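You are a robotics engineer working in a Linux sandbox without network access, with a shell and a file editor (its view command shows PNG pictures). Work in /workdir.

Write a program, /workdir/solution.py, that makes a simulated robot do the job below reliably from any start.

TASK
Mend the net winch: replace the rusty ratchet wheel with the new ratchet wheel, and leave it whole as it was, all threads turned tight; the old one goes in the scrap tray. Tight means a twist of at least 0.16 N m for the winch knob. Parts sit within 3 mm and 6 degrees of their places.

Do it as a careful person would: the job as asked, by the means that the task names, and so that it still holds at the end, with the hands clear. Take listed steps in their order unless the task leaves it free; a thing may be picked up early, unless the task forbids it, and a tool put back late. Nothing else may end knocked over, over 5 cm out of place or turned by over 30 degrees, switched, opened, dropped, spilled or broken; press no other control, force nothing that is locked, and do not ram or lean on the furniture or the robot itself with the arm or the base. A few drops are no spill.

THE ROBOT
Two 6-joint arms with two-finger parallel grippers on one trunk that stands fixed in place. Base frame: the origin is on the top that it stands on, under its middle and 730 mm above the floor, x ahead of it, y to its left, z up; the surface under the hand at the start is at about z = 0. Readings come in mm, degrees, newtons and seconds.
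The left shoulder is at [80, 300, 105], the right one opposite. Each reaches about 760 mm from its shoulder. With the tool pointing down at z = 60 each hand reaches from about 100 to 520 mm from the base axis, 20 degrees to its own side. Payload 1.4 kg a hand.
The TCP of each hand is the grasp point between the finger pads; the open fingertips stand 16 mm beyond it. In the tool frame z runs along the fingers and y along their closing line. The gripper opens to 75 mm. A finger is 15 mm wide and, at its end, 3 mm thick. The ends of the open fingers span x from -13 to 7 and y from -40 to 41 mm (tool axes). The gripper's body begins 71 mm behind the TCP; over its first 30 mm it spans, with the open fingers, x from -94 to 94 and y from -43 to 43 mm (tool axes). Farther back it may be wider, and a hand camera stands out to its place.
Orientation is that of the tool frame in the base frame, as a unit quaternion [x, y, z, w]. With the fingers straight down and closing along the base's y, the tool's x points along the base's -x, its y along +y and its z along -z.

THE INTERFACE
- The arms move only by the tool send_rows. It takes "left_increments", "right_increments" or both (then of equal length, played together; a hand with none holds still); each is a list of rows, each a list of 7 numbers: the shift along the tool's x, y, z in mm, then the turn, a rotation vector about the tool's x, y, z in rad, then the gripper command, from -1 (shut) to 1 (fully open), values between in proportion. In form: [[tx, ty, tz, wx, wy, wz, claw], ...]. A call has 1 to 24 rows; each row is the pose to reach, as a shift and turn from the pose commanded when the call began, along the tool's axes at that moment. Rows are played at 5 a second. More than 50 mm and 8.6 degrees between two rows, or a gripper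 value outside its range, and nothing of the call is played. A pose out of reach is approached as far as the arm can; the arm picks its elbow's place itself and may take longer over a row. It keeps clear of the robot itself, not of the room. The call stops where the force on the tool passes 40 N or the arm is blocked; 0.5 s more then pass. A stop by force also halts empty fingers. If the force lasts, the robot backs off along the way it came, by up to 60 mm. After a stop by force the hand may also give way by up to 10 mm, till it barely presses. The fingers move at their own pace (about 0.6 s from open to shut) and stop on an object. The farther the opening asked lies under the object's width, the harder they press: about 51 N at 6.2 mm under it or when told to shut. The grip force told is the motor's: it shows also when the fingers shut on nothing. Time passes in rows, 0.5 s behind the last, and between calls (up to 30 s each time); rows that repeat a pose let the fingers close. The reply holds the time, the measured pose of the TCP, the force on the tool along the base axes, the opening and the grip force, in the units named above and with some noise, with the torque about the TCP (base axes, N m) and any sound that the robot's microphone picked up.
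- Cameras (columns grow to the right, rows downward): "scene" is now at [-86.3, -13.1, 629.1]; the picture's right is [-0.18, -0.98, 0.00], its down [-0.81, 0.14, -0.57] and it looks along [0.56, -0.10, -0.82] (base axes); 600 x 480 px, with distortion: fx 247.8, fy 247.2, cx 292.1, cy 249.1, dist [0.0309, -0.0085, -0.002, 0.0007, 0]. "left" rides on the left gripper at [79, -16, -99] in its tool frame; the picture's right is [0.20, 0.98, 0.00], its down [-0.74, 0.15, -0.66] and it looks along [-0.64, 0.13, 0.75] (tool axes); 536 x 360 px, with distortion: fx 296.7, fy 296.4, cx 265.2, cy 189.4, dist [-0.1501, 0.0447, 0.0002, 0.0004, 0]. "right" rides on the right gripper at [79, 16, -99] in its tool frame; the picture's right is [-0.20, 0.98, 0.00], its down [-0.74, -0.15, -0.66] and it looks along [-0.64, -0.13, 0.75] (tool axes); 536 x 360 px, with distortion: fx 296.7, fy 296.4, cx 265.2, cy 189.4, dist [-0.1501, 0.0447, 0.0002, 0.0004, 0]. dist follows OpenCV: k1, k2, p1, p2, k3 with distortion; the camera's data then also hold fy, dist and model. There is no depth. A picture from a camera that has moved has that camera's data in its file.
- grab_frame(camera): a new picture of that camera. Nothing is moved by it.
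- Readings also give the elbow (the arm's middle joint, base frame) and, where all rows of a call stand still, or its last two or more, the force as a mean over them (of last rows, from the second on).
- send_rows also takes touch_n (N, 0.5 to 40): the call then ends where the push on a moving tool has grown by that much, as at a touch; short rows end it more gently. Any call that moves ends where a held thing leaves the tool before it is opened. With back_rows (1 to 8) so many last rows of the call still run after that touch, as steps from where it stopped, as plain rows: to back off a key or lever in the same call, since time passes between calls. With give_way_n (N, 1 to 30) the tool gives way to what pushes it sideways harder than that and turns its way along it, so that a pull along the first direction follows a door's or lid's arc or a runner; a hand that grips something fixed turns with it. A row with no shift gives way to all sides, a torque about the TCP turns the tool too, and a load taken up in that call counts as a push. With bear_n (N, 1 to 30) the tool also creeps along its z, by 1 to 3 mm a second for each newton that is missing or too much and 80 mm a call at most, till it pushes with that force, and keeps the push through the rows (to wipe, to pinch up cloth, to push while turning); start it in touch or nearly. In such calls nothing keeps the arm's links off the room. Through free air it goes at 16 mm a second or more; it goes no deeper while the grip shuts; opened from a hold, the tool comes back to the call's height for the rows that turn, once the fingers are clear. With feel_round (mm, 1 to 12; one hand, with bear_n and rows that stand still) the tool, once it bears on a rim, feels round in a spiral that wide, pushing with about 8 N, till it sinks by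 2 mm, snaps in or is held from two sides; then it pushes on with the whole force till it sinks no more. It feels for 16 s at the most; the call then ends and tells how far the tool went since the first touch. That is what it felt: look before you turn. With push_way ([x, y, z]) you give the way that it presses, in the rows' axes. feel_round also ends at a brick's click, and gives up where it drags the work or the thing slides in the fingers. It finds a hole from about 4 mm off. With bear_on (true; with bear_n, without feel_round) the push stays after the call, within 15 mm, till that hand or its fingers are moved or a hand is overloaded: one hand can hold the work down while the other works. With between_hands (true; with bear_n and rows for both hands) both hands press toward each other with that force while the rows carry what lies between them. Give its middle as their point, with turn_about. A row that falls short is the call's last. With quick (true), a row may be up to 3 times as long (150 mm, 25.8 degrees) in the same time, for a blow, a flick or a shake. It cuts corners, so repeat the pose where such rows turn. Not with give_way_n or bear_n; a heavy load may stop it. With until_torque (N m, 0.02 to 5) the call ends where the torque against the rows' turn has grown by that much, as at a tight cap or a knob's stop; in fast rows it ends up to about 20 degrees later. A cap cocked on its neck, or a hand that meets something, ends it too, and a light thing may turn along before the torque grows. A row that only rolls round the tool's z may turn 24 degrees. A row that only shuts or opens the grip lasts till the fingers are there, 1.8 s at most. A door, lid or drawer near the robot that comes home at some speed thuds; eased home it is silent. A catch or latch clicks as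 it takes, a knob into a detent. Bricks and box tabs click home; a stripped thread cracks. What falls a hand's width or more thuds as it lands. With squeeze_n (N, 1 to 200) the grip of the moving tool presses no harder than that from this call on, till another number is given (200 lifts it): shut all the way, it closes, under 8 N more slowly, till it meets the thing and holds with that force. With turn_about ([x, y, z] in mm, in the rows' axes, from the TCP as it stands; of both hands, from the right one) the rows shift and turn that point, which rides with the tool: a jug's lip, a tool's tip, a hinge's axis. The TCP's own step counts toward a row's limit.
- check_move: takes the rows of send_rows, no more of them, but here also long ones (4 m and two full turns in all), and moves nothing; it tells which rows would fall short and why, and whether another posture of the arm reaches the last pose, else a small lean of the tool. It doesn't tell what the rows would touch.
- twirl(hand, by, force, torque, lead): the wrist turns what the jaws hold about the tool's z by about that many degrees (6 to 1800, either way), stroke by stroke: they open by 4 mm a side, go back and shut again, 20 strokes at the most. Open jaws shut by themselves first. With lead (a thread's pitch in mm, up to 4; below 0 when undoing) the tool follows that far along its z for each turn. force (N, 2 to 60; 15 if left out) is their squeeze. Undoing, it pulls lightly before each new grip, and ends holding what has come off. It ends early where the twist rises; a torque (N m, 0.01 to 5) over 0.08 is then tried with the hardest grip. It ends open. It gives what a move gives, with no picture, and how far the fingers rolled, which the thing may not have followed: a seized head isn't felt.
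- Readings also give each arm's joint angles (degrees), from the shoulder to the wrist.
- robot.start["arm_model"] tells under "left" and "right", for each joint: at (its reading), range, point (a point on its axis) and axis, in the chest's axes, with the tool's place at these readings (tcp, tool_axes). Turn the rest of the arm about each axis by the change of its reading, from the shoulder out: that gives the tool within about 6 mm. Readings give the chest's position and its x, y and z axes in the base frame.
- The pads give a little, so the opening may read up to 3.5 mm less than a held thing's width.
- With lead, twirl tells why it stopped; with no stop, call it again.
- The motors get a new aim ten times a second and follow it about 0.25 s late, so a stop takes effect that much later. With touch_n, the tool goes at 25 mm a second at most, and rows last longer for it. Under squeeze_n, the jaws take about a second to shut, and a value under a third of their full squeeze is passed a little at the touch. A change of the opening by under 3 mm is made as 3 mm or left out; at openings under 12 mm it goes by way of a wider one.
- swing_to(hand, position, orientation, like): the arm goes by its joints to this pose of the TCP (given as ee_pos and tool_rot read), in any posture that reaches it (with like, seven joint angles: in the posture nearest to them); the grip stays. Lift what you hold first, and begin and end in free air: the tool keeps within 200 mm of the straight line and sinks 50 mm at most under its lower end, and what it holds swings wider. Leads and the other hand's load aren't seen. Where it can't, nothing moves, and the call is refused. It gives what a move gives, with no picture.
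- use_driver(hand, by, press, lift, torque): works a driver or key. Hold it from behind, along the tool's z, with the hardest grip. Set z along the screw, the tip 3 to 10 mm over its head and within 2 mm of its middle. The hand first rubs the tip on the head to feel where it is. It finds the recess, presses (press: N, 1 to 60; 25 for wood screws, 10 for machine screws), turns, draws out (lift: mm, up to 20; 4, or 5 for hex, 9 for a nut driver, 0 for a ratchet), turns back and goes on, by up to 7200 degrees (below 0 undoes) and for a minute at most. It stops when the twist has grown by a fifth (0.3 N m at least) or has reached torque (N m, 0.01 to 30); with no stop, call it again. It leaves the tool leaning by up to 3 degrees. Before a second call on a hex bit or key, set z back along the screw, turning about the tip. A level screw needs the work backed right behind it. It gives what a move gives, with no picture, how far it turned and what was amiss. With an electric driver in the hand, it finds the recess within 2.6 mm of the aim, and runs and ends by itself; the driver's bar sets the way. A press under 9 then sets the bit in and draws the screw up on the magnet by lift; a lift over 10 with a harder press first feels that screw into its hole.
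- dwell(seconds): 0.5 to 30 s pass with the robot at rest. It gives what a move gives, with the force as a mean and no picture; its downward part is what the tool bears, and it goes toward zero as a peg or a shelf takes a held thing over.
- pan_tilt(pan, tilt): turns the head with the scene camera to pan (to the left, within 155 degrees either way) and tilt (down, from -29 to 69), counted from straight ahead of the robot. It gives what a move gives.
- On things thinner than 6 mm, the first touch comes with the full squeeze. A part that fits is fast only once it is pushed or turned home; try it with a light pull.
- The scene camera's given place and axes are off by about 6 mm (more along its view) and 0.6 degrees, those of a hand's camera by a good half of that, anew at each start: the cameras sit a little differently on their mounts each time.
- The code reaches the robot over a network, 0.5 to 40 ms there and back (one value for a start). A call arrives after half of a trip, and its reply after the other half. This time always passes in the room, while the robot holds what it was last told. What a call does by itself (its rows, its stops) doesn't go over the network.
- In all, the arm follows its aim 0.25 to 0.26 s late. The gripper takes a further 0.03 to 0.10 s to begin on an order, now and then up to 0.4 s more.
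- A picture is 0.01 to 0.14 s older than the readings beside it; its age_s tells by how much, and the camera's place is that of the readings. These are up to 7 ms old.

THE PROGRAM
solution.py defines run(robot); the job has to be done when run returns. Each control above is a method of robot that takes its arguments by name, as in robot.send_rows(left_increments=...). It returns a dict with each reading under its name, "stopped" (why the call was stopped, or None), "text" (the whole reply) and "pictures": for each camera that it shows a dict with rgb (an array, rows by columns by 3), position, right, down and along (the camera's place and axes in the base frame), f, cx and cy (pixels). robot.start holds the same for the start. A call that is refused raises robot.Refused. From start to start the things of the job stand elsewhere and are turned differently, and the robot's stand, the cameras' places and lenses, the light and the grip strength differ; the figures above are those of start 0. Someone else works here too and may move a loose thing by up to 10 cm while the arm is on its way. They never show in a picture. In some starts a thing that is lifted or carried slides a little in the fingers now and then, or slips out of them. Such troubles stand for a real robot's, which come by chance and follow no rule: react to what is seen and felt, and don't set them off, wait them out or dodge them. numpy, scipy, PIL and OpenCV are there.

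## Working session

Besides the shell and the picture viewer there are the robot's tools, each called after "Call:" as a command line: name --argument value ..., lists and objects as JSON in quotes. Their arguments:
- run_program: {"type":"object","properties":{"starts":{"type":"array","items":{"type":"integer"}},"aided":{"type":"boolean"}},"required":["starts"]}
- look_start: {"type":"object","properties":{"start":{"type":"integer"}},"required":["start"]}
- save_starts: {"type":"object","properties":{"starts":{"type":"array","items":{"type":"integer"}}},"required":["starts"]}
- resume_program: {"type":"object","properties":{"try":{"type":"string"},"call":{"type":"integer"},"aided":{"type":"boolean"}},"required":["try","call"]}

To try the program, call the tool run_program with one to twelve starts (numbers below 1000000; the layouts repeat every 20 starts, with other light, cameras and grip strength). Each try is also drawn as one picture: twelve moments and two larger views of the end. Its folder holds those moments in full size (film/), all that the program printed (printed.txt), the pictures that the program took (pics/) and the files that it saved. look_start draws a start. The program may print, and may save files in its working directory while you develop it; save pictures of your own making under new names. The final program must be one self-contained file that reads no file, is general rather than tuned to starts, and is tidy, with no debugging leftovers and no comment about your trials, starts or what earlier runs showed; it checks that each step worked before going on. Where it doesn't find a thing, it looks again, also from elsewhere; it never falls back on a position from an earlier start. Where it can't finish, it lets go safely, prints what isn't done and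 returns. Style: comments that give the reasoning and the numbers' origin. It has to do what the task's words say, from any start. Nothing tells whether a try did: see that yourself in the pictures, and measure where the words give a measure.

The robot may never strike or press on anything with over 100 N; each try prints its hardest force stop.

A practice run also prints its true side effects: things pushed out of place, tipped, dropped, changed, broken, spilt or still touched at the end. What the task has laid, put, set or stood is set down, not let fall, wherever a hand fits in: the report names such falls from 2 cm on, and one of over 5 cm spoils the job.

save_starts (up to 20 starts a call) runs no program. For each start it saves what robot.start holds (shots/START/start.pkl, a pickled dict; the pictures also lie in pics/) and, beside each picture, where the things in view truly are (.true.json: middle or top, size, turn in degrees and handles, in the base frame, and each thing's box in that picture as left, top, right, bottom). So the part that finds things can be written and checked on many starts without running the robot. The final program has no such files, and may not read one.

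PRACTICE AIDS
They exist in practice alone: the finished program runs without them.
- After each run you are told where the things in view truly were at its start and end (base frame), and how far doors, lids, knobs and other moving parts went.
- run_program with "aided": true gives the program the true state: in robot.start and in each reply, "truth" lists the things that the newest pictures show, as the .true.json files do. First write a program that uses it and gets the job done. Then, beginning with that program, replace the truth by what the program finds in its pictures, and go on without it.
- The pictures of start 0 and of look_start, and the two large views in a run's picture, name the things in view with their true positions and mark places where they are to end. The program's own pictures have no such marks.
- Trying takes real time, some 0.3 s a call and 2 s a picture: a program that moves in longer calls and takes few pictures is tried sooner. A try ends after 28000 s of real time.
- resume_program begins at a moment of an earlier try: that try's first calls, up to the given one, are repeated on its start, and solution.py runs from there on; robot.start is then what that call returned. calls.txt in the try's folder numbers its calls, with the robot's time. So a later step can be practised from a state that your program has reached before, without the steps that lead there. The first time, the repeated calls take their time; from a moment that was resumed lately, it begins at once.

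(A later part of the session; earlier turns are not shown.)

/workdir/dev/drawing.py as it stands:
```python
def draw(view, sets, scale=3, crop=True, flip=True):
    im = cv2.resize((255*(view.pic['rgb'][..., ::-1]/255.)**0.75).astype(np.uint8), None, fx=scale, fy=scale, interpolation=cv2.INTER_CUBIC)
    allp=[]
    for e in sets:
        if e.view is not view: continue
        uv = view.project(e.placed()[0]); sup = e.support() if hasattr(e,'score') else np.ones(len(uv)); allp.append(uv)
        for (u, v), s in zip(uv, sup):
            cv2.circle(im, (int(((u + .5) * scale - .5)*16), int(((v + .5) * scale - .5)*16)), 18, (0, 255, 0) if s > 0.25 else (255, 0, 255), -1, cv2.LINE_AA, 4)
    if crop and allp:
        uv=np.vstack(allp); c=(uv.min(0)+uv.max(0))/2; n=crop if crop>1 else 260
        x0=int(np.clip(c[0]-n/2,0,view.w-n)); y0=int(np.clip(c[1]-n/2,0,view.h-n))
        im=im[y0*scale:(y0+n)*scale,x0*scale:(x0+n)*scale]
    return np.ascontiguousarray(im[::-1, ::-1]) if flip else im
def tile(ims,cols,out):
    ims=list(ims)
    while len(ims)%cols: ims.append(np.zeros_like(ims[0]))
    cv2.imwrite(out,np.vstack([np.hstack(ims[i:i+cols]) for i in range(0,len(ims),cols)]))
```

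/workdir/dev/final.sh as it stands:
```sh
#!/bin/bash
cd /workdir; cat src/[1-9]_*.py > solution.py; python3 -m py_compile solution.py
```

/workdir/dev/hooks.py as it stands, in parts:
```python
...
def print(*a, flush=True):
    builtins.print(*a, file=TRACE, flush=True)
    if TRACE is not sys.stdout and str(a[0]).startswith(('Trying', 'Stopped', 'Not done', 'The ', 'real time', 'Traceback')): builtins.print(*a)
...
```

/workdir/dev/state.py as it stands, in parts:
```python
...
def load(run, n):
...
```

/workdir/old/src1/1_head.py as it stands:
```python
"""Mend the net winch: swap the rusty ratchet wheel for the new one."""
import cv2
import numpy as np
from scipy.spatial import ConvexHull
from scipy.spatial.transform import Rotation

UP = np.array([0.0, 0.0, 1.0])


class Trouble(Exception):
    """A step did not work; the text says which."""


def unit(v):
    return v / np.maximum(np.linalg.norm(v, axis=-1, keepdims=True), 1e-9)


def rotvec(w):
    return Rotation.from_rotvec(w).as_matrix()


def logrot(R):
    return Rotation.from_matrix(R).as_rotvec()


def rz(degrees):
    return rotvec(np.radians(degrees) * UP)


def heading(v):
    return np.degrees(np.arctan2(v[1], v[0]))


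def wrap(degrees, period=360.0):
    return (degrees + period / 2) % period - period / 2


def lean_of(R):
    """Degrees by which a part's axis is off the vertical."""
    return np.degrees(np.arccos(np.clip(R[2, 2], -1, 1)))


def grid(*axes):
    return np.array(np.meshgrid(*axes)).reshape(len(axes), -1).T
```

```bash
cd /workdir && cat src/1_head.py src/4_arm.py
```

```text
"""Mend the net winch: swap the rusty ratchet wheel for the new one.

The winch is a stack on an upright shaft: ratchet wheel, drum, crank, knob. The knob is unscrewed and
put aside, the drum is lifted off with the crank riding on it, the wheels are swapped, and all goes
back in reverse. The bores have 0.6 mm of play and the arms' readings are several millimetres off, so
models of the parts are fitted to the hand cameras' pictures before each grasp and each fit.
Lengths are in mm, angles in degrees, forces in N.
"""
from contextlib import suppress
from itertools import islice, product

import cv2
import numpy as np
from scipy.linalg import block_diag
from scipy.spatial import ConvexHull
from scipy.spatial.distance import cdist
from scipy.spatial.transform import Rotation

UP = np.array([0.0, 0.0, 1.0])


class Trouble(Exception):
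    """A step did not work; the text says which."""


class Slipped(Trouble):
    """A part has left the fingers."""


class NoWay(Trouble):
    """No hand can get where it should; nothing has been touched."""


def unit(v):
    return v / np.maximum(np.linalg.norm(v, axis=-1, keepdims=True), 1e-9)


def rotvec(w):
    return Rotation.from_rotvec(w).as_matrix()


def logrot(R):
    return Rotation.from_matrix(R).as_rotvec()


def rz(degrees):
    c, s = np.cos(np.radians(degrees)), np.sin(np.radians(degrees))
    return np.array([[c, -s, 0], [s, c, 0], [0, 0, 1]])


def ahead(degrees):
    return rz(degrees)[:, 0]


def heading(v):
    return np.degrees(np.arctan2(v[1], v[0]))


def wrap(degrees, period=360.0):
    return (degrees + period / 2) % period - period / 2


def lean_of(R):
    """Degrees by which a part's axis is off the vertical."""
    return np.degrees(np.arccos(np.clip(R[2, 2], -1, 1)))


def apart(a, b):
    """Level distance between points."""
    return np.linalg.norm((a - b)[..., :2], axis=-1)


def close(a, b, mm):
    """Whether two poses (place, axes) differ by less than that, and by less than 10 degrees."""
    return np.linalg.norm(a[0] - b[0]) < mm and np.linalg.norm(logrot(a[1] @ b[1].T)) < np.radians(10)


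def grid(*axes):
    return np.array(np.meshgrid(*axes)).reshape(len(axes), -1).T


def square(reach, step):
    """Level shifts on a grid round zero."""
    axis = np.arange(-(reach // step), reach // step + 1) * step
    return grid(axis, axis, [0.0])


def doubt(mm, degrees):
    """Covariance of a pose from the expected size of its errors, single numbers or one per axis."""
    return np.diag(np.r_[np.ones(3) * mm, np.ones(3) * np.radians(degrees)] ** 2)


class Pose:
    """A place and axes, in the base frame or riding on another pose."""

    def __init__(self, p=(0, 0, 0), R=np.eye(3), parent=None):
        self.p, self.R, self.parent = np.array(p, float), np.array(R, float), parent

    def world(self):
        if self.parent is None:
            return self.p, self.R
        p, R = self.parent.world()
        return p + R @ self.p, R @ self.R

    def chain(self):
        return [self] + (self.parent.chain() if self.parent else [])

    def ride_on(self, parent):
        """Change the parent and stay in place."""
        p, R = self.world()
        origin, axes = parent.world() if parent else (np.zeros(3), np.eye(3))
        self.p, self.R, self.parent = (p - origin) @ axes, axes.T @ R, parent


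# ---------------------------------------------------------------- the arms

JOINTS = [0, 1, 3, 4, 5, 6]  # of the seven readings, the third is a dummy
# Measured on free moves: degrees by which each joint trails its aim, and N mm it takes per radian of that.
FRICTION = np.array([0.35, 0.65, 0.7, 0.75, 0.5, 0.55])
STIFFNESS = np.array([80.0, 80, 80, 10, 10, 10]) * 1000
# Expected errors of the readings: the joints' zeros, their bending (degrees per 100 mm of lever), a shift
# of the whole arm against the bench as the scene camera saw it, and a shift of the tool on the wrist.
ERRORS = np.array([1.5, 1.2, 1.5, 4, 2.5, 2.5, 0, 0.1, 0.15, 0.5, 0.5, 0, 9, 9, 5, 1.5, 1.5, 2])
# What may change from look to look through the joints' play.
DRIFT = np.array([0.08, 0.1, 0.1, 0.25, 0.25, 0.25, 0, 0, 0, 0, 0, 0, 0.3, 0.3, 0.3, 0, 0, 0])


def pointing(yaw, tilt):
    """Tool axes with the fingers tilted outward along a heading and closing level."""
    return rz(yaw) @ rotvec([0, np.radians(180 - tilt), 0])


class Kinematics:
    """The arm as its readings have it."""

    def __init__(self, start, side):
        model = {key: np.array(value) for key, value in start['arm_model'][side].items()}
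        chest, axes = np.array(start['chest position']), np.array(start['chest axes'])
        self.at, self.limits = model['at'][JOINTS], model['range'][JOINTS]
        self.points, self.axes = chest + model['point'][JOINTS] @ axes, unit(model['axis'][JOINTS] @ axes)
        self.tcp, self.R = chest + model['tcp'] @ axes, Rotation.from_matrix((model['tool_axes'] @ axes).T).as_matrix()
        self.camera = np.array([86, 16 if side == 'right' else -16, -104])  # the middle of its housing, in tool axes

    def chain(self, q):
        """A point on each joint's axis, those axes, and the tool's place and axes."""
        R, t, points, axes = np.eye(3), np.zeros(3), [], []
        for point, axis, turn in zip(self.points, self.axes, rotvec(self.axes * np.radians(q - self.at)[:, None])):
            points.append(R @ point + t)
            axes.append(R @ axis)
            t, R = t + R @ (point - turn @ point), R @ turn
        return np.array(points), np.array(axes), R @ self.tcp + t, R @ self.R

    def forward(self, q):
        """Tool place, tool axes and the Jacobian (per radian)."""
        points, axes, p, R = self.chain(q)
        return p, R, np.vstack([np.cross(axes, p - points).T, axes.T])

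    def step(self, a, b):
        """How far the tool shifts and turns between two postures."""
        (p0, R0, _), (p1, R1, _) = self.forward(a), self.forward(b)
        return np.linalg.norm(p1 - p0), np.degrees(np.linalg.norm(logrot(R0.T @ R1)))

    def inverse(self, p, R, q):
        """Joint angles near q for a tool pose, and the Jacobian there; None if there are none."""
        scale = np.array([1, 1, 1, 200, 200, 200])
        for _ in range(20):
            p1, R1, J = self.forward(q)
            error, A = scale * np.r_[p - p1, logrot(R @ R1.T)], scale[:, None] * J
            if np.linalg.norm(error) < 0.02:
                return q, J
            step = np.linalg.solve(A.T @ A + 4 * np.eye(6), A.T @ error)
            q = q + np.degrees(step * min(1, 0.5 / np.abs(step).max()))
        return None

    def margin(self, q):
        """Degrees to the nearest end of a joint or, if fewer, mm till the camera is stopped short of the shoulder."""
        points, _, p, R = self.chain(q)
        room = np.linalg.norm(p + R @ self.camera - points[1]) - 64
        return min((q - self.limits[:, 0]).min(), (self.limits[:, 1] - q).min(), room)


class Hand:
    """An arm, moved by joint aims. Poses given to it are true ones: a Kalman filter learns from each look
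    how the readings err, and the aims lead by the joints' friction and by the sag under a load."""

    def __init__(self, robot, side):
        self.robot, self.side, self.mirror = robot, side, 1 if side == 'right' else -1
        self.kin = Kinematics(robot.start, side)
        self.errors, self.looks = np.zeros(len(ERRORS)), 0
        self.sag, self.drag, self.way = np.zeros(6), FRICTION.copy(), np.zeros(6)
        self.claw, self.load, self.span, self.tool = 1.0, None, 0.0, Pose()
        self.read(robot.start)
        self.aim, self.home = self.q.copy(), self.q.copy()
        # Degrees at the joints come with only millimetres at the fingertips: a shift of the arm offsets them.
        mix = np.eye(len(ERRORS))
        mix[12:15, :12] = -self.sensitivity()[:3, :12]
        self.unsure = mix @ np.diag(ERRORS ** 2) @ mix.T
        self.camera = camera_pose(robot.start['pictures'][side])
        self.camera.ride_on(self.tool)
        self.told_mount, self.told_axes = self.camera.p, self.camera.R
        self.view = View(robot.start['pictures'][side], self.camera)
        self.find_camera(self.view)

    def find_camera(self, view):
        """The camera sits some millimetres off its told place; the outline of the fingers shows by how much."""
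        steps = np.arange(-12, 12.1, 1.5)
        shifts = grid(steps, steps, 1.4 * steps)
        scores = search(view, [self.body], [self.body], shifts @ self.camera.world()[1].T, px=10)
        self.camera.p = self.camera.p - self.camera.R @ shifts[scores.argmax()]
        fit([(view, self.body)], [self.body], {self.camera: doubt(5, 0.2)}, reaches=(6, 4, 3))

    def true_pose(self, q):
        e = self.errors
        lever = self.kin.forward(q + e[:6])[2][2] / 100
        p, R, J = self.kin.forward(q + e[:6] + e[6:12] * lever)
        return p + e[12:15] + R @ e[15:], R, J

    def solve(self, tip, R, near=None, margin=3.0):
        """Joint readings that truly put the fingertips there, with that margin to the arm's limits; or None."""
        e = self.errors
        if near is None:
            roll = wrap(self.bearing(tip) - heading(R[:, 1]) + 90)
            near = self.home + [self.mirror * self.bearing(tip), -20, 30, -20, 0, self.mirror * roll]
        found = self.kin.inverse(tip - R @ (TIP + e[15:]) - e[12:15], R, near + e[:6])
        if found is not None:
            q = found[0] - e[:6] - e[6:12] * found[1][2] / 100
            if self.kin.margin(q) >= margin:
                return q
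        return None

    def read(self, reply):
        self.opening, self.torque, angles, p, quaternion = (
            np.array(reply[f'{self.side}_{name}'])
            for name in ('opening', 'wrist_torque', 'joint angles', 'ee_pos', 'tool_rot'))
        self.q, self.body = angles[JOINTS], Body(hand_shape(self.opening, self.mirror), self.tool)
        self.refine(p, Rotation.from_quat(quaternion).as_matrix())

    def refine(self, p, R):
        """The tool's pose is told more finely than the joint angles."""
        exact = self.kin.inverse(p, R, self.q)
        self.q = self.q if exact is None else exact[0]
        self.update()

    def update(self):
        self.tool.p, self.tool.R, self.J = self.true_pose(self.q)

    def sensitivity(self):
        """How the true tool pose changes with each of the errors."""
        J = np.radians(self.J)
        return np.hstack([J, J * self.J[2] / 100, np.eye(6, 3), np.eye(6, 3) @ self.tool.R])

    def before_look(self):
        """Covariance of the tool's pose as it is known without the coming picture."""
        self.unsure = self.unsure + np.diag(DRIFT ** 2)
        H = self.sensitivity()
        return H @ self.unsure @ H.T

    def after_look(self, covariance):
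        """Learn from the tool pose that a fit has left behind."""
        p, R, H = self.tool.p, self.tool.R, self.sensitivity()
        before = H @ self.unsure @ H.T
        gain = self.unsure @ H.T @ np.linalg.inv(before)
        for _ in range(3):
            p1, R1, _ = self.true_pose(self.q)
            self.errors = self.errors + gain @ np.r_[p - p1, logrot(R @ R1.T)]
        self.unsure = self.unsure - gain @ (before - covariance) @ gain.T
        self.looks += 1

    def links(self):
        """Upper arm and forearm as rods, which hide things from the cameras."""
        points, rods = self.kin.chain(self.q)[0], []
        for a, b, radius in ((points[0] * [1, 1, 0], points[1], 50), (points[1], points[2], 42),
                             (points[2], points[3], 62), (points[3], points[5], 45)):
            z = unit(b - a)
            x = unit(np.cross(z, [0.3, 1, 0.2]))
            rod = Round(radius, -20, np.linalg.norm(b - a) + 30, 'steel', weight=0)
            rods.append(Body([rod], Pose(a, np.c_[x, np.cross(z, x), z])))
        return rods

    def balls(self, q, load=np.zeros((0, 4))):
        """Middles and radii of balls round the hand, its load, the wrist's motor and the forearm."""
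        p, R, _ = self.true_pose(q)
        balls = np.vstack([hand_balls(self.opening if len(load) else 75, self.mirror), load])
        joints, _, told, axes = self.kin.chain(q)
        motor = joints[4] + 0.55 * (joints[4] - told - axes @ WRIST)  # it stands out along the fifth axis
        return (np.vstack([balls[:, :3] @ R.T + p, motor, np.linspace(joints[2], joints[3], 4)]),
                np.r_[balls[:, 3], 48, [55] * 4])

    def distance(self, p):
        return apart(p, self.kin.points[0])

    def bearing(self, p):
        return heading(p - self.kin.points[0])

    def tip(self):
        return self.tool.p + self.tool.R @ TIP

    def carrying_to(self, p, yaw):
        """Fingertip place and tool axes that stand the load upright with its foot at p."""
        R = rz(yaw) @ self.load.pose.R.T
        return p + R @ (TIP - self.load.pose.p), R

    def line(self, *stops, pace=25.0, start=None):
        """Joint path on straight lines through the stops (fingertip place, tool axes), pace mm a row."""
        path = [self.q if start is None else start]
        p0, R0, _ = self.true_pose(path[0])
        p0 = p0 + R0 @ TIP
        for p1, R1 in stops:
            w = logrot(R0.T @ R1)
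            n = int(max(np.linalg.norm(p1 - p0) / pace, np.degrees(np.linalg.norm(w)) / min(7.0, pace / 2))) + 1
            for k in np.arange(1, n + 1) / n:
                path.append(self.solve(p0 + k * (p1 - p0), R0 @ rotvec(k * w), path[-1], margin=0))
                if path[-1] is None:
                    raise Trouble(f'the {self.side} hand cannot reach {np.round(p1)}')
            p0, R0 = p1, R1
        return path[1:]

    def rows(self, steps):
        p0, R0, _ = self.kin.forward(self.aim)
        poses = [(*self.kin.forward(q)[:2], claw) for q, claw in steps]
        return {self.side + '_increments': [np.r_[(p - p0) @ R0, logrot(R0.T @ R), c].tolist() for p, R, c in poses]}

    def allows(self, path, onward):
        """Whether the robot would follow this path, and go on to a few more postures, without meeting itself."""
        some = path[::-(len(path) // 20 + 1)][::-1] + list(onward)
        try:
            return 'short' not in self.robot.check_move(**self.rows([(q, self.claw) for q in some]))['text']
        except self.robot.Refused:
            return False

    def split(self, a, b, limit):
        """The step between two postures, halved till each piece is within that share of a row's limits."""
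        mm, degrees = self.kin.step(a, b)
        if max(mm / 50, degrees / 8.6) < limit:
            return [b]
        return self.split(a, (a + b) / 2, limit) + self.split((a + b) / 2, b, limit)

    def send(self, aims, claws=None, **options):
        """Play joint aims as rows; False if the robot stopped them or fell short."""
        limit, steps, last = 2.97 if options.get('quick') else 0.99, [], self.aim
        for aim, claw in zip(aims, claws or [self.claw] * len(aims)):
            aim = np.clip(aim, self.kin.limits[:, 0] + 0.3, self.kin.limits[:, 1] - 0.3)
            steps += [(q, claw) for q in self.split(last, aim, limit)]
            last = aim
        for first in range(0, len(steps), 24):
            reply = self.robot.send_rows(**self.rows(steps[first:first + 24]), **options)
            self.aim, self.claw = steps[first:first + 24][-1]
            self.read(reply)
            if reply['stopped'] or any('out of reach' in key for key in reply):
                self.anchor()
                return False
        return True

    def anchor(self):
        """Rows count from the commanded pose, which a call that ends early leaves unknown: command one outright."""
        self.aim, self.way = self.q + self.strain(self.q, (0, 0, 0)), np.zeros(6)
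        p, R, _ = self.kin.forward(self.aim)
        try:
            self.read(self.robot.swing_to(hand=self.side, position=p.tolist(), like=np.insert(self.aim, 2, 0).tolist(),
                                          orientation=Rotation.from_matrix(R).as_quat().tolist()))
        except self.robot.Refused:
            self.aim = self.q.copy()

    def strain(self, q, push):
        """Degrees by which the aims must lie beyond q to carry the load and push with that force."""
        _, R, J = self.kin.forward(q + self.errors[:6])
        wrench = np.r_[push, np.cross(R @ TIP, push)].astype(float)
        if self.holds():
            lift, pose = self.load.weight * UP, self.load.pose
            wrench += np.r_[lift, np.cross(R @ (pose.p + pose.R @ self.load.centre), lift)]
        return self.sag + np.degrees(J.T @ wrench / STIFFNESS)

    def lead(self, path, push=(0, 0, 0), start=None):
        """Aims that run ahead of the path by each joint's friction."""
        aims, turned = [], self.q if start is None else start
        for q in path:
            moved = np.abs(q - turned) > 0.1
            self.way, turned = np.where(moved, np.sign(q - turned), self.way), np.where(moved, q, turned)
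            aims.append(q + self.strain(q, push) + self.way * self.drag)
        return aims

    def follow(self, path, free=True, push=(0, 0, 0), **options):
        """Run along a joint path. In free air, what it misses the end by trims the sag and the friction."""
        before, aims = self.q, self.lead(path, push)
        done = self.send(aims + aims[-1:], **options)
        if done and free:
            miss = np.clip(path[-1] - self.q, -1.5, 1.5) * (np.abs(self.q - before) > 0.4)
            self.sag = self.sag + 0.35 * miss
            self.drag = np.clip(self.drag + 0.15 * self.way * miss, 0.5 * FRICTION, 2 * FRICTION)
        return done

    def move(self, *stops, pace=25.0, **options):
        return self.follow(self.line(*stops, pace=pace), **options)

    def nudge(self, tip, R, point=TIP, height=1.0):
        """One small step that brings a point of the tool closer to where that pose has it.

        A joint that starts to move jumps by some 0.15 degrees, so of all choices of joints to move
        the one is taken that is likely to end best; height is the weight of an error in height.
        """
        p, R1, J = self.true_pose(self.q)
        J[:3] += np.cross(J[3:].T, R1 @ point).T
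        scale = np.array([1, 1, height, 30, 30, 25])
        error = scale * np.r_[tip + R @ (point - TIP) - p - R1 @ point, logrot(R @ R1.T)]
        J, choices = np.radians(J) * scale[:, None], []
        for use in grid(*[(False, True)] * 6)[1:]:
            step = np.zeros(6)
            step[use] = np.linalg.lstsq(J[:, use], error, rcond=None)[0]
            choices.append((np.sum((error - J @ step) ** 2) + np.sum((0.15 * J[:, use]) ** 2), step))
        step = min(choices, key=lambda choice: choice[0])[1]
        way = np.sign(step)
        fresh = self.q + step + self.strain(self.q, (0, 0, 0)) + way * self.drag
        further = np.where(way == self.way, self.aim + 0.7 * step, fresh)
        aim = np.where(way == 0, self.aim, way * np.maximum(way * fresh, way * further))
        self.way = np.where(way == 0, self.way, way)
        self.send([aim, aim])

    def settle(self, tip, R):
        """Nudge the fingertips on to a pose. Friction leaves them up to 5 mm off; False if more holds them back."""
        for _ in range(3):
            if 1.6 < np.linalg.norm(self.tip() - tip) < 9:
                self.nudge(tip, R)
        return np.linalg.norm(self.tip() - tip) < 5

    def hinge(self, tip, R, openings):
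        """Move to a pose while the fingers go evenly from one opening to another."""
        aims = self.lead(self.line((tip, R), pace=4))
        claws = [claw_for(opening) for opening in np.linspace(*openings, len(aims))]
        self.send([self.aim] * 2 + aims, claws[:1] * 2 + claws)

    def release(self):
        """Aim at where the arm is, so that it neither pushes nor springs away; then open the fingers."""
        self.way, aim = np.zeros(6), self.q + self.strain(self.q, (0, 0, 0))
        if not self.send([aim] * 3, [self.claw, self.claw, 1.0]):
            self.send([self.aim])

    def holds(self):
        return self.load and self.opening > self.span - 4

    def check_hold(self):
        if self.load and not self.holds():
            self.load.fallen = True
            raise Slipped(f'the {self.load.name} has slipped from the {self.side} hand')

    def shut(self, width):
        """Grip with full force, but stop short: should the part slip out, the fingers must not seize the shaft."""
        self.send([self.aim] * 3, [claw_for(width - 8)] * 3)

    def picture(self):
        pic = self.robot.grab_frame(camera=self.side)['pictures'][self.side]
        told = camera_pose(pic)  # newer than the last readings: the arm creeps on a little
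        R = told.R @ self.told_axes.T
        self.refine(told.p - R @ self.told_mount, R)
        self.view = View(pic, self.camera)
        return self.view


def claw_for(opening):
    return float(np.clip(opening / 37.5 - 1, -1, 1))
```

```bash
cd /workdir && sed -n 1,330p src/7_job.py
```

```text
# ---------------------------------------------------------------- the job

PITCH = 1.5  # of the knob's thread, from how the knob rises in the pictures
TIGHT = 0.3  # N m to aim for: about what the knob takes to undo, and safely over the 0.16 asked
ASKEW = 2.0  # the 6 degrees allowed, less 3 for the play of a square in its socket and 1 for a picture's error


class Job:
    def __init__(self, robot):
        self.bench = Bench(robot)
        self.planner, self.grip = Planner(self.bench), None

    # ------------------------------------------------------------ getting about

    def travel(self, hand, tip, R, onward=()):
        """Go round all things to a pose, if the robot allows it and the poses that are to follow."""
        goals = [hand.solve(*pose, margin=1) for pose in ((tip, R), *onward)]
        for _ in range(3):
            path = None if any(q is None for q in goals) else Room(self.bench, hand).way_to(goals[0], goals[1:])
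            if path is None:
                raise NoWay(f'the {hand.side} hand has no free way to {np.round(tip)}')
            arrived = hand.follow(path)
            hand.check_hold()
            if arrived:
                return
        raise Trouble(f'the {hand.side} hand keeps being stopped on its way')

    def travel_to_any(self, hand, poses):
        """Go to the first of the poses that is well clear of everything and has a way; False if there is none."""
        room = Room(self.bench, hand)
        for gap, (tip, R) in product((25, 12), poses):
            if room.admits(tip, R, gap):
                if close((hand.tip(), hand.tool.R), (tip, R), 15):
                    return True
                with suppress(NoWay):
                    self.travel(hand, tip, R)
                    return True
        return False

    def retire(self, hand):
        """Draw a hand back and outward, where it is out of the other's way and hides little of the board."""
        foot, yaws = hand.kin.points[0] * [1, 1, 0], hand.mirror * np.array([-25, -12, 0, -40])
        poses = [(foot + out * ahead(yaw) + 160 * UP, pointing(yaw, 15)) for out in (240, 280) for yaw in yaws]
        if not self.travel_to_any(hand, poses):
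            raise Trouble(f'the {hand.side} hand cannot draw back')

    def watch(self, hand, p, distance=150):
        """Bring an empty hand to where its camera sees a point from the side, and across the other's view."""
        other, bearing, options = self.bench.other(hand), hand.bearing(p), []
        across = heading(other.tool.R[:, 1]) if other.load else bearing
        # Close to the shoulder, a steep tool can see the point from nearer, and a flat one ducks under the other hand.
        stances = (0, 150, 25), (35, 150, 25), (70, 150, 25), (-60, 150, 5), (0, 125, 35), (20, 125, 35)
        for turn, (further, z, tilt) in product((0, -20, 20, -40, 40, -60, 60), stances):
            cost = abs(turn) + abs(further) + 2 * (150 - z + max(abs(wrap(bearing + turn - across, 180)) - 35, 0))
            tip = p * [1, 1, 0] - (distance + further) * ahead(bearing + turn) + z * UP
            if hand.distance(tip) > 140:
                options.append((cost, (tip, pointing(bearing + turn, tilt))))
        return self.travel_to_any(hand, [pose for _, pose in sorted(options, key=lambda option: option[0])])

    def watcher(self, p, distance):
        """The nearest empty hand that can watch a point, brought there; or None."""
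        for hand in sorted(self.bench.hands, key=lambda hand: hand.distance(p)):
            if hand.load is None:
                self.retire(self.bench.other(hand))
                if self.watch(hand, p, distance):
                    return hand
        return None

    def get_bearings(self, hand):
        """Before a hand first comes near anything, it learns from the winch how its readings err."""
        plate = self.bench.plate
        for distance in (150, 170, 130, 190):
            if hand.looks or self.watch(hand, plate.at(), distance) and plate in self.bench.look(hand):
                return
            self.find(plate)
        raise Trouble(f'the {hand.side} hand does not see the winch')

    def find(self, part, not_at=()):
        """Look for a loose part all over the bench: from above with the arms drawn back, then from the hands."""
        bench, last = self.bench, part.at()
        for hand in bench.hands:
            self.retire(hand)
        if bench.spot(bench.overview(), part, not_at):
            return
        for p in [last, *(bench.board.at() + grid((-70, 70), (-220, 0, 220), [0]) @ bench.board.pose.R.T)]:
            bench.stand(part, p, part.yaw())
            hand = self.watcher(p, 90)
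            if hand and part in bench.look(hand, seek=part):
                return
        part.place = None
        raise Trouble(f'the {part.name} is nowhere to be seen')

    # ------------------------------------------------------------ taking and setting down

    def reach_for(self, part, goal):
        """Bring a hand close before a part, for the best grip that the robot has a way to."""
        for grip in self.planner.grips(part, goal):
            self.retire(self.bench.other(grip.hand))
            self.get_bearings(grip.hand)
            before, *onward = map(grip.on_part, np.linspace(grip.standoff, 0, 5))
            with suppress(NoWay):
                self.travel(grip.hand, *before, onward)
                self.grip = grip
                return grip
        raise NoWay(f'no hand can take the {part.name} where it is')

    def approach(self, part, goal):
        """Reach for a part, choosing the grip anew till a look from close by bears it out."""
        bench, not_at = self.bench, []
        for _ in range(8):
            if part.place is None:
                self.find(part, not_at)
            grip = self.reach_for(part, goal)
            before = part.pose.world()
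            if part not in bench.look(grip.hand, seek=part):
                if part.place == 'winch':
                    raise Slipped(f'the {part.name} is not to be seen on the winch')
                not_at, part.place = [*not_at, before[0]], None
            elif close(part.pose.world(), before, 20):
                return grip
        raise Trouble(f'the {part.name} cannot be approached')

    def take(self, part, goal):
        """Grip a part where it stands; returns the grip once the fingers' opening shows that they hold it."""
        for _ in range(5):
            grip = self.approach(part, goal)
            hand, before = grip.hand, part.pose.world()
            hand.move(grip.on_part(back=35 if part.period else 20), pace=18)
            if part in self.bench.look(hand, seek=part) and close(part.pose.world(), before, 8):
                if part.upturned():
                    self.turn_over(grip)
                    continue
                if hand.move(grip.on_part(), pace=12) and hand.settle(*grip.on_part()):
                    hand.shut(part.width)
                    if abs(hand.opening - part.width) < 3:
                        return grip
                self.planner.setbacks.append(grip)
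            self.let_go(hand)
        raise Trouble(f'the fingers do not get hold of the {part.name}')

    def hold(self, grip):
        """Note that the part now goes with the hand: the pads have centred it and squared it up."""
        hand, part = grip.hand, grip.part
        part.pose.ride_on(hand.tool)
        part.pose.p[1], part.pose.R = 0, pointing(grip.offset, grip.tilt).T
        part.place, part.fallen, hand.load, hand.span = 'hand', False, part, part.width

    def turn_over(self, pinch):
        """Right an upturned wheel: pinch its rim, roll the hand by half a turn, and lay the wheel down again."""
        hand, wheel, side = pinch.hand, pinch.part, np.sign(pinch.tilt)

        def shifted(pose, on, up):
            return pose[0] + on * ahead(heading(pose[1][:, 2])) + up * UP, pose[1]

        # With the jaws 36 mm open, the lower pad meets the rim 18 mm from its tip. As the pads close on the
        # 6 mm disc, it swings up about its far edge: the rim goes 13 mm on and 32 mm up.
        pose, hand.claw = pinch.on_part(), claw_for(36)
        hand.move(shifted(pose, 1, -18), shifted(pose, 15, -18), pace=5, free=False)
        hand.hinge(*shifted(pose, 28, 17), openings=(21, 0))
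        wheel.pose.p, wheel.pose.R = TIP + [0, 3 * side, 22], rotvec([side * np.pi / 2, 0, 0])
        wheel.pose.parent, wheel.place, hand.load, hand.span = hand.tool, 'hand', wheel, 6
        hand.move(shifted(pose, 28, 45), pace=12)
        hand.check_hold()
        rolled, room = Pinch(hand, wheel, 0, -pinch.tilt), Room(self.bench, hand)
        for turn, p in product((0, -30, 30), self.planner.free_places(rolled)):
            pose = rolled.pose(p, rolled.natural(p) + turn)
            if room.admits(*shifted(pose, 28, 40), gap=12) and room.admits(*shifted(pose, -30, 17)):
                with suppress(NoWay):
                    self.travel(hand, *shifted(pose, 28, 40), onward=[shifted(pose, on, -17) for on in (0, -15)])
                    break
        else:
            raise Trouble(f'there is no room to turn the {wheel.name} over')
        hand.move(shifted(pose, 28, 17), pace=7, free=False)
        hand.hinge(*shifted(pose, 0, -17), openings=(6, 22))
        hand.load = None
        self.bench.stand(wheel, p, 0)
        hand.move(shifted(pose, -15, -17), shifted(pose, -20, 5), pace=5, free=False)
        self.let_go(hand)

    def let_go(self, hand):
        """Open the fingers without letting the arm spring, and draw them back."""
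        part, hand.load = hand.load, None
        if part:
            part.pose.ride_on(None)
            part.place = 'loose'
        hand.release()
        tip, R = hand.tip(), hand.tool.R
        for back in (60, 45, 30, 20, 12):
            if hand.solve(tip - back * R[:, 2], R, hand.q, margin=0.5) is not None:
                hand.move((tip - back * R[:, 2], R), pace=20)
                return

    def lower(self, hand, p, yaw):
        """Lower the load till its foot rests at about p, and return its height."""
        for deeper in (8, 16):  # aiming 8 mm deeper presses with some 3 to 8 N
            hand.move(hand.carrying_to(p - deeper * UP, yaw), pace=7, free=False)
            hand.check_hold()
            if hand.load.at()[2] > p[2] - deeper + 4:
                break
        return hand.load.at()[2]

    def bring_over(self, grip, places, height):
        """Carry the load to that height over the first place where it can be stood; returns the place and yaw."""
        hand = grip.hand
        for p, yaw in islice(self.planner.stands(grip, places), 15):
            with suppress(NoWay):
                self.travel(hand, *hand.carrying_to(p + height * UP, yaw), onward=[hand.carrying_to(p, yaw)])
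                return p, yaw
        raise Trouble(f'there is no room to set the {grip.part.name} down')

    def put_in_tray(self, grip):
        """Carry the load to the tray's floor, once a look from close by shows the tray there; returns its yaw."""
        bench, hand, tray = self.bench, grip.hand, self.bench.tray
        for _ in range(5):
            p, yaw = self.bring_over(grip, [tray.at() + TRAY_FLOOR * UP], 45)
            if tray not in bench.look(hand, seek=tray):
                self.find(tray)
            elif apart(tray.at(), p) < 30:
                p = tray.at() + TRAY_FLOOR * UP
                hand.move(hand.carrying_to(p + 32 * UP, yaw))
                hand.move(hand.carrying_to(p - 2 * UP, yaw), pace=7, free=False)  # a firm press shifts the light tray
                return yaw
        raise Trouble('the tray cannot be approached')

    def set_down(self, grip, goal):
        """Carry the load to the tray or to a free place on the board, and stand it there."""
        bench, hand, part = self.bench, grip.hand, grip.part
        if goal == 'tray':
            yaw = self.put_in_tray(grip)
        else:
            p, yaw = self.bring_over(grip, self.planner.free_places(grip), 20)
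            self.lower(hand, p, yaw)
        p = part.at()
        self.let_go(hand)
        bench.stand(part, p, yaw)
        if part not in bench.look(hand, seek=part) or goal == 'tray' and not bench.in_tray(part.at()):
            part.fallen = True
            raise Slipped(f'the {part.name} does not stand where it was put')

    # ------------------------------------------------------------ off the shaft and onto it

    def draw_off(self, grip, yaw, top):
        """Slide the held part up the shaft, and go on only when the picture shows it clear of it."""
        hand, part, shaft = grip.hand, grip.part, self.bench.plate.at()
        z = part.at()[2]
        stops = [(z + 25, yaw), (z + 70, top), (CLEAR, top)] if abs(top - yaw) > 1 else [(CLEAR, top)]
        hand.move(*[hand.carrying_to(shaft + z * UP, yaw) for z, yaw in stops], pace=12, free=False)
        for _ in range(4):
            hand.check_hold()
            if part not in self.bench.look(hand):
                raise Trouble(f'the {part.name} is not to be seen in the hand')
            if part.at()[2] - part.radius * np.sin(np.radians(lean_of(part.pose.world()[1]))) > SHAFT_TOP + 6:
                return
            self.raise_load(hand, CLEAR + 4)
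        raise Trouble(f'the {part.name} does not come off the shaft')

    def raise_load(self, hand, z):
        """Lift the load upright to that height; at the end of the arm's reach, leaning the tool outward gains more."""
        p = np.r_[hand.load.at()[:2], z]
        tip, R = hand.carrying_to(p, hand.load.yaw())
        for lean in (0, 4, 8, 12):
            turn = rotvec(np.radians(lean) * np.cross(ahead(hand.bearing(p)), UP))
            pose = p + turn @ (tip - p) + hand.load.radius * np.sin(np.radians(lean)) * UP, turn @ R
            if hand.solve(*pose, hand.q, margin=1) is not None:
                return hand.move(pose, pace=8, free=False)
        raise Trouble(f'the {hand.side} hand cannot lift the {hand.load.name} any higher')

    def off_centre(self, part):
        """Level step from the mouth of a held part's bore to the shaft's axis."""
        p, R = part.pose.world()
        return (self.bench.plate.at() - p - part.bore * R[:, 2]) * [1, 1, 0]

    def thread_on(self, grip, yaw):
        """Bring the held part's bore over the shaft by sight, and feel it in."""
        bench, hand, part = self.bench, grip.hand, grip.part
        other, touch = bench.other(hand), SHAFT_TOP - part.bore
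        # The knob only goes as far as its thread; the others may catch again on the shoulder below that.
        deep = FREE_AT + 4 if part is bench.knob else SHOULDER - part.bore - 7

        def pose(z, aside=0.0):
            return hand.carrying_to(bench.plate.at() + z * UP + aside, yaw)

        def look():
            hand.check_hold()
            for distance in (None, 120, 180, 150):
                if distance is None or self.watch(other, bench.plate.at(), distance):
                    if {bench.plate, part} <= bench.look(hand, other):
                        return
            raise Trouble(f'the {part.name} and the shaft are not both to be seen')

        def rub():
            """Press lightly and go round in a widening spiral; True once the part sinks."""
            look()
            z = part.at()[2]
            spiral = [pose(z - 8, (0.3 + 0.8 * t) * ahead(360 * t)) for t in np.linspace(0, 3, 37)]
            for first in range(0, 36, 12):
                hand.move(*spiral[first:first + 13], free=False)
                if part.at()[2] < max(z - 3, deep):
                    return True
            return False

        self.travel(hand, *pose(CLEAR + 4))
        self.watch(other, bench.plate.at())
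        look()
        for _ in range(6):
            if np.linalg.norm(self.off_centre(part)) > 3:
                hand.move(pose(max(part.at()[2], touch + 5)), pace=8)
            hand.move(pose(touch + 3), pace=5)
            look()
            for _ in range(4):
                if np.linalg.norm(self.off_centre(part)) > 0.35:
                    hand.nudge(*pose(min(part.at()[2], touch + 3)), part.pose.p + part.bore * part.pose.R[:, 2], 0.4)
            # Steps of 12 mm press with 7 N at the most, too little to tilt the part in the fingers.
            while (z := part.at()[2]) > deep:
                hand.move(pose(z - 12), pace=3, free=False)
                hand.check_hold()
                if part.at()[2] > max(z - 4, deep) and not rub():
                    break
            else:
                return self.retire(other)
            hand.move(pose(touch + 6), free=False)
        raise Trouble(f'the {part.name} does not go on the shaft')

    def slide_home(self, grip, yaw):
        """Run a wheel or the drum down the shaft to its seat."""
        bench, hand, part = self.bench, grip.hand, grip.part
        hand.move(hand.carrying_to(bench.plate.at() + (part.seat + 20) * UP, yaw), pace=8, free=False)
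        hand.check_hold()
        bench.look(hand)
        fitting = yaw + wrap(bench.new.yaw() - yaw, 90) if part is bench.drum else yaw
```

```bash
cd /workdir && sed -n 330,623p src/7_job.py
```

```text
        fitting = yaw + wrap(bench.new.yaw() - yaw, 90) if part is bench.drum else yaw
        # The drum's square socket has 3 degrees of play on the hub; off by more, it stops 15 mm short.
        seat = bench.plate.at() + part.seat * UP
        for turn in (0, 3, -3, 6, -6, 10, -10):
            hand.move(hand.carrying_to(seat + 19 * UP, fitting + turn), free=False)
            if self.lower(hand, seat, fitting + turn) < part.seat + 4:
                break
        else:
            raise Trouble(f'the {part.name} does not go down to its seat')
        yaw = part.yaw()
        self.let_go(hand)
        bench.seat(part, yaw - bench.plate.yaw())
        if part not in bench.look_at_turns(hand):
            raise Slipped(f'the {part.name} is not to be seen in its seat')
        self.square_up(part)

    def in_line(self):
        """Whether wheel and crank, and so the round drum between them, sit square to the plate."""
        return abs(self.bench.askew().mean()) < ASKEW

    def square_up(self, part):
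        """Turn the wheel, or the drum and with it wheel and crank, till they are in line with the plate."""
        bench = self.bench
        for _ in range(5):
            if self.in_line():
                return
            grip = self.take(part, 'winch')
            turn = -bench.askew().mean()
            grip.hand.move(grip.pose(part.at(), part.yaw() + turn), pace=4, free=False)
            self.let_go(grip.hand)
            for each in bench.keyed():
                bench.seat(each, each.yaw() + turn - bench.plate.yaw())
            bench.look_at_turns(grip.hand)
        raise Trouble(f'the {part.name} stays askew')

    # ------------------------------------------------------------ the knob

    def turning(self, grip, start, end, z, rise=0.0, step=15.0, hop=0.0):
        """Joint path that turns the fingers about the shaft, between yaws counted from the natural one."""
        hand, shaft, path = grip.hand, self.bench.plate.at(), [grip.hand.q]
        for share in np.linspace(0, 1, int(abs(end - start) / step) + 2):
            height = z + share * rise + hop * min(1, 5 * share, 5 * (1 - share))
            pose = grip.pose(shaft + height * UP, grip.natural(shaft) + start + share * (end - start))
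            path.append(hand.solve(*pose, path[-1] if share else None, margin=0))
            if path[-1] is None:
                raise Trouble(f'the {hand.side} hand cannot turn the knob')
        return path[2:]

    def fingers_yaw(self, grip):
        return wrap(heading(grip.hand.tool.R[:, 1]) - 90 - grip.hand.bearing(self.bench.plate.at()))

    def regrip(self, grip, yaw):
        """Rows that open the fingers, swing them round the knob to that yaw, and shut them.

        The soft arm strays in a brisk swing, so the fingers go high and wide, lest they drag the crank along.
        """
        hand, wide, z = grip.hand, claw_for(62), self.bench.knob.at()[2] + 0.5
        aims = hand.lead(self.turning(grip, self.fingers_yaw(grip), yaw, z, step=20, hop=max(FREE_AT - z, 0)))
        return [hand.aim, *aims, aims[-1], aims[-1]], [wide] * (len(aims) + 2) + [claw_for(self.bench.knob.width - 7)]

    def stroke(self, grip, start, end, press=0.0):
        """Take a new grip on the knob at one yaw and turn it briskly to the other."""
        hand, knob = grip.hand, self.bench.knob
        aims, claws = self.regrip(grip, start)
        z = knob.at()[2]
        rise = min(PITCH * (end - start) / 360, max(FREE_AT - z, 0))
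        path = self.turning(grip, start, end, z, rise)
        turn = hand.lead(path, -press * UP, aims[-1]) + hand.lead(path[-1:], 0 * UP, path[-1])
        hand.send(aims + turn, claws + claws[-1:] * len(turn), quick=True)
        self.check_knob(hand)
        knob.pose.p = knob.pose.p + rise * UP

    def check_knob(self, hand):
        if abs(hand.opening - self.bench.knob.width) > 3:
            raise Slipped('the knob is not between the fingers')

    def knob_height(self, hand):
        if self.bench.knob not in self.bench.look(hand):
            raise Slipped('the knob is not to be seen on the shaft')
        return self.bench.knob.at()[2]

    def unscrew(self, grip):
        """Undo the knob till a light pull lifts it."""
        hand, knob, half = grip.hand, grip.part, self.planner.stroke(grip)
        hand.follow(self.turning(grip, self.fingers_yaw(grip), 45, knob.at()[2], step=6), free=False)
        for count in range(1, 30):
            # The last stroke ends at the natural yaw, where the arm has the height to lift the knob.
            last = (FREE_AT - knob.at()[2]) * 360 / PITCH < half
            self.stroke(grip, -half, 0 if last else half)
            if count % 4 == 0:
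                self.knob_height(hand)
            if last:
                # A pull of 4 N lifts a free knob by 9 mm and a held one by under 1 mm.
                tip, R = hand.tip(), hand.tool.R
                hand.move((tip + 10 * UP, R), pace=6, free=False)
                if hand.tip()[2] > tip[2] + 5:
                    knob.pose.p = knob.pose.p + (hand.tip()[2] - tip[2]) * UP
                    return
                hand.move((tip, R), free=False)
        raise Trouble('the knob does not come off its thread')

    def screw_on(self, grip):
        """Run the knob down its thread briskly to within a turn of the crank, then slowly till it is tight."""
        bench, hand, knob = self.bench, grip.hand, grip.part
        z, half = knob.at()[2], self.planner.stroke(grip)
        for count in range(1, 30):
            spare = (z - knob.seat - 0.8) * 360 / PITCH
            if spare < 60:
                break
            self.stroke(grip, half, half - min(2 * half, spare), press=3 * (z > FREE_AT - 1.5))
            z = knob.at()[2]
            if count % 3 == 0 or z < knob.seat + 2:
                z = self.knob_height(hand)
        else:
            raise Trouble('the knob does not take the thread')
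        if not self.in_line():
            self.let_go(hand)
            self.square_up(bench.drum)
            grip = self.take(knob, 'winch')
        self.tighten(grip)
        self.let_go(grip.hand)
        self.watch(grip.hand, bench.plate.at())
        if self.knob_height(grip.hand) > knob.seat + 1.5:
            raise Trouble('the knob jams before it is down')
        if np.abs(bench.askew()).max() > 5.5:
            raise Trouble('the crank has turned with the knob')

    def tighten(self, grip):
        """Turn the knob on in steps, ever smaller as its twist rises: by 0.013 N m a degree once it bears."""
        hand, knob, twists, rise = grip.hand, grip.part, [], 0.1
        half = self.planner.stroke(grip)
        for _ in range(8):
            hand.send(*self.regrip(grip, half), quick=True)
            yaw = half
            while yaw > 5 - half:
                step = min(14 if rise < 0.07 else 6 if rise < 0.15 else 2.5, yaw + half)
                hand.follow(self.turning(grip, yaw, yaw - step, knob.at()[2], step=7.5), free=False)
                self.check_knob(hand)
                # What the wrist shows while the knob runs free is its own friction.
                twists.append(hand.torque[2])
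                yaw, rise = yaw - step, twists[-1] - min(np.percentile(twists, 25), 0.2)
                if rise > TIGHT:
                    return
        raise Trouble('the knob does not get tight')

    # ------------------------------------------------------------ the whole job

    def take_off(self, grip):
        """Bring a part that the hand has gripped on the winch up and clear of the shaft."""
        part, shaft = grip.part, self.bench.plate.at()
        if part is self.bench.knob:
            self.unscrew(grip)
        yaw = part.yaw() if part.period else grip.natural(shaft)
        top = grip.yaw_on_top(shaft, yaw)
        self.hold(grip)
        self.draw_off(grip, yaw, grip.natural(shaft) if top is None else top)

    def put_on(self, grip):
        """Fit the part that the hand holds to the winch."""
        bench, hand, part = self.bench, grip.hand, grip.part
        yaws = self.planner.seat_yaws(grip) or self.planner.seat_yaws(Grip(hand, part, grip.offset, grip.tilt))
        if yaws is None:
            raise Trouble(f'the {part.name} cannot be brought to the shaft in this grip')
        yaw, top = yaws
        self.thread_on(grip, top)
        if part is bench.knob:
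            z = self.lower(hand, bench.plate.at() + FREE_AT * UP, top)
            self.let_go(hand)
            bench.seat(part, z=z)
            self.screw_on(self.take(part, 'winch'))  # the best grip for turning need not be the one for fetching
        else:
            self.slide_home(grip, yaw)

    def carry(self, part, goal):
        """Take a part from where it is to the winch, to the tray, or aside."""
        try:
            grip = self.take(part, goal)
        except NoWay:
            if part.place != 'loose' or goal == 'aside':
                raise
            self.carry(part, 'aside')  # to a handier place first
            grip = self.take(part, goal)
        if part.place == 'loose':
            yaw = part.yaw()
            self.hold(grip)
            grip.hand.move(grip.hand.carrying_to(part.at() + 25 * UP, yaw), pace=12)
            grip.hand.check_hold()
        elif goal != 'winch':
            self.take_off(grip)
        elif part is self.bench.knob:
            return self.screw_on(grip)
        else:
            yaw = part.yaw() + wrap(self.bench.plate.yaw() - part.yaw(), part.period)
            self.hold(grip)
            return self.slide_home(grip, yaw)
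        return self.put_on(grip) if goal == 'winch' else self.set_down(grip, goal)

    def free_hands(self):
        """Set down what a hand still holds, on the shaft if it is threaded on it, and draw back."""
        for hand in self.bench.hands:
            part, shaft = hand.load, self.bench.plate.at()
            try:
                hand.check_hold()
                if part and apart(part.at(), shaft) < 5 and part.at()[2] + part.bore < SHAFT_TOP - 3:
                    self.lower(hand, shaft + part.seat * UP, part.yaw())
                elif part:
                    if apart(part.at(), shaft) < 50 and part.at()[2] < CLEAR - 4:
                        self.raise_load(hand, CLEAR)
                    self.set_down(self.grip, 'aside')
            except Slipped:
                pass
            except Trouble:
                part.fallen = True
                self.sink(hand)
            if hand.claw < 1:
                self.let_go(hand)

    def sink(self, hand):
        """The last resort with a load: away from the shaft, then straight down till it bears on something."""
        part, shaft = hand.load, self.bench.plate.at()
        try:
            if part and apart(part.at(), shaft) < 90 and part.at()[2] > SHAFT_TOP:
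                hand.move((hand.tip() - 130 * ahead(hand.bearing(shaft)), hand.tool.R), pace=12, free=False)
            while part and part.at()[2] > 0:
                z = part.at()[2]
                hand.move((hand.tip() - 15 * UP, hand.tool.R), pace=8, free=False)
                if part.at()[2] > z - 7:
                    break
        except Trouble as trouble:
            print(f'The {part.name} cannot be set down properly: {trouble}')

    def locate(self, part):
        """After a mishap: see whether the part is on the shaft, or else where it stands."""
        bench, not_at = self.bench, []
        if apart(part.at(), bench.plate.at()) < 30:
            hand = self.watcher(bench.plate.at(), 150)
            if hand and bench.on_shaft(hand, part):
                return
        for _ in range(3):
            if part.place:
                bench.stand(part, part.at(), part.yaw())
                hand = self.watcher(part.at(), 90)
                if hand is None or part in bench.look(hand, seek=part):
                    return
                not_at.append(part.at())
            self.find(part, not_at)
        raise Trouble(f'the {part.name} does not lie the right way up anywhere')

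    def lies_at(self, part, goal):
        return part.place == 'loose' and (goal == 'aside' or goal == 'tray' and self.bench.in_tray(part.at()))

    def achieve(self, part, goal):
        """One step of the job, begun anew from where the part is after a slip or any other trouble."""
        self.planner.setbacks, self.grip = [], None
        for attempts_left in range(7, -1, -1):
            try:
                return self.carry(part, goal)
            except Trouble as trouble:
                if isinstance(trouble, NoWay) and self.lies_at(part, goal):
                    return None
                if not attempts_left:
                    raise
                print(f'Trying again: {trouble}')
                if self.grip and not isinstance(trouble, Slipped):
                    self.planner.setbacks.append(self.grip)
            self.free_hands()
            self.locate(part)
            if self.lies_at(part, goal) and not part.fallen:  # what fell there is still set down properly
                return None

    def work(self, to_do):
        bench = self.bench
        bench.survey()
        for part, goal in ((bench.knob, 'aside'), (bench.drum, 'aside'), (bench.old, 'tray'),
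                           (bench.new, 'winch'), (bench.drum, 'winch'), (bench.knob, 'winch')):
            self.achieve(part, goal)
            to_do.pop(0)


def run(robot):
    job = Job(robot)
    to_do = ['take the knob off', 'take the drum and crank off', 'put the rusty wheel in the tray',
             'fit the new wheel', 'put the drum and crank back', 'screw the knob on tight']
    try:
        job.work(to_do)
    except Exception as trouble:  # whatever has gone wrong, the hands must still let go safely
        print(f'Stopped: {trouble!r}')
    try:
        job.free_hands()
        for hand in job.bench.hands:
            job.retire(hand)
    except (Trouble, robot.Refused) as trouble:
        print(f'The hands are not clear: {trouble}')
    print('Not done: ' + ', '.join(to_do) if to_do else 'The winch is mended.')
```

```bash
cd /workdir && cat > /tmp/gf.py <<'E'
import pickle,sys
L=pickle.load(open(sys.argv[1],'rb'))
print(type(L),len(L))
print(L[0] if not isinstance(L[0],dict) else L[0].keys())
E
python3 /tmp/gf.py runs/040_start401/log.pkl 2>&1 | cut -c1-600; ls runs/040_start401 | head -30
```

```text
<class 'list'> 119
(0, 'start', {}, {'stopped': None, 'clock': 224.7, 'left_ee_pos': [404.6, 30.6, 64.9], 'left_tool_rot': [0.303, 0.908, -0.094, 0.273], 'left_force': [0.3, -0.4, -8.7], 'left_wrist_torque': [-0.03, -0.01, 0.04], 'left_opening': 54.9, 'left_grip_force': 52.4, 'left_joint angles': [38.0, 17.2, 0.0, 102.1, 27.1, 90.3, 1.0], 'left_elbow': [137.1, 239.8, 356.9], 'right_ee_pos': [278.2, -393.8, 172.0], 'right_tool_rot': [0.235, 0.966, -0.039, 0.104], 'right_force': [-3.2, 2.2, -3.6], 'right_wrist_torque': [0.02, -0.07, 0.08], 'right_opening': 75.0, 'right_grip_force': 0.0, 'right_joint angles': [-22.
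calls.txt
ck_143_put_on.pkl
ck_161_slide_home.pkl
ck_169_achieve.pkl
ck_179_put_on.pkl
ck_204_screw_on.pkl
ck_230_tighten.pkl
dbg_0149_look0.jpg
dbg_0149_look1.jpg
dbg_0153_look0.jpg
dbg_0153_look1.jpg
dbg_0163_look0.jpg
dbg_0168_look0.jpg
dbg_0169_look0.jpg
dbg_0174_look0.jpg
dbg_0176_look0.jpg
dbg_0185_look0.jpg
dbg_0185_look1.jpg
dbg_0188_look0.jpg
dbg_0188_look1.jpg
dbg_0200_look0.jpg
dbg_0202_look0.jpg
dbg_0210_look0.jpg
dbg_0217_look0.jpg
dbg_0224_look0.jpg
dbg_0227_look0.jpg
dbg_0230_look0.jpg
dbg_0259_look0.jpg
film
film.png
```

```bash
cd /workdir && cat > /tmp/gf.py <<'E'
import pickle,sys
L=pickle.load(open(sys.argv[1],'rb'))
last=None
for e in L:
    r=e[3]
    if 'left_opening' not in r: continue
    cur=(round(r['left_opening']),round(r['left_grip_force']),round(r['right_opening']),round(r['right_grip_force']))
    if last is None or max(abs(a-b) for a,b in zip(cur,last))>3:
        print(e[0],e[1],cur); last=cur
E
python3 /tmp/gf.py runs/040_start401/log.pkl 2>&1 | cut -c1-200; dev/final.sh; wc solution.py; grep -n "open(\|pickle\|imwrite" solution.py
```

```text
0 start (55, 52, 75, 0)
166 send_rows (75, 0, 75, 0)
178 send_rows (75, 0, 34, 52)
196 send_rows (75, 0, 75, 0)
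204 send_rows (75, 0, 34, 51)
205 send_rows (75, 0, 34, 40)
211 send_rows (75, 0, 34, 46)
213 send_rows (75, 0, 35, 51)
220 send_rows (75, 0, 35, 46)
222 send_rows (75, 0, 34, 41)
231 send_rows (75, 0, 34, 46)
246 send_rows (75, 0, 35, 51)
255 send_rows (75, 0, 75, 0)
  2121  14020 108152 solution.py
```

```bash
cd /workdir && cp solution.py old/solution_041.py
```

```text
(no output)
```

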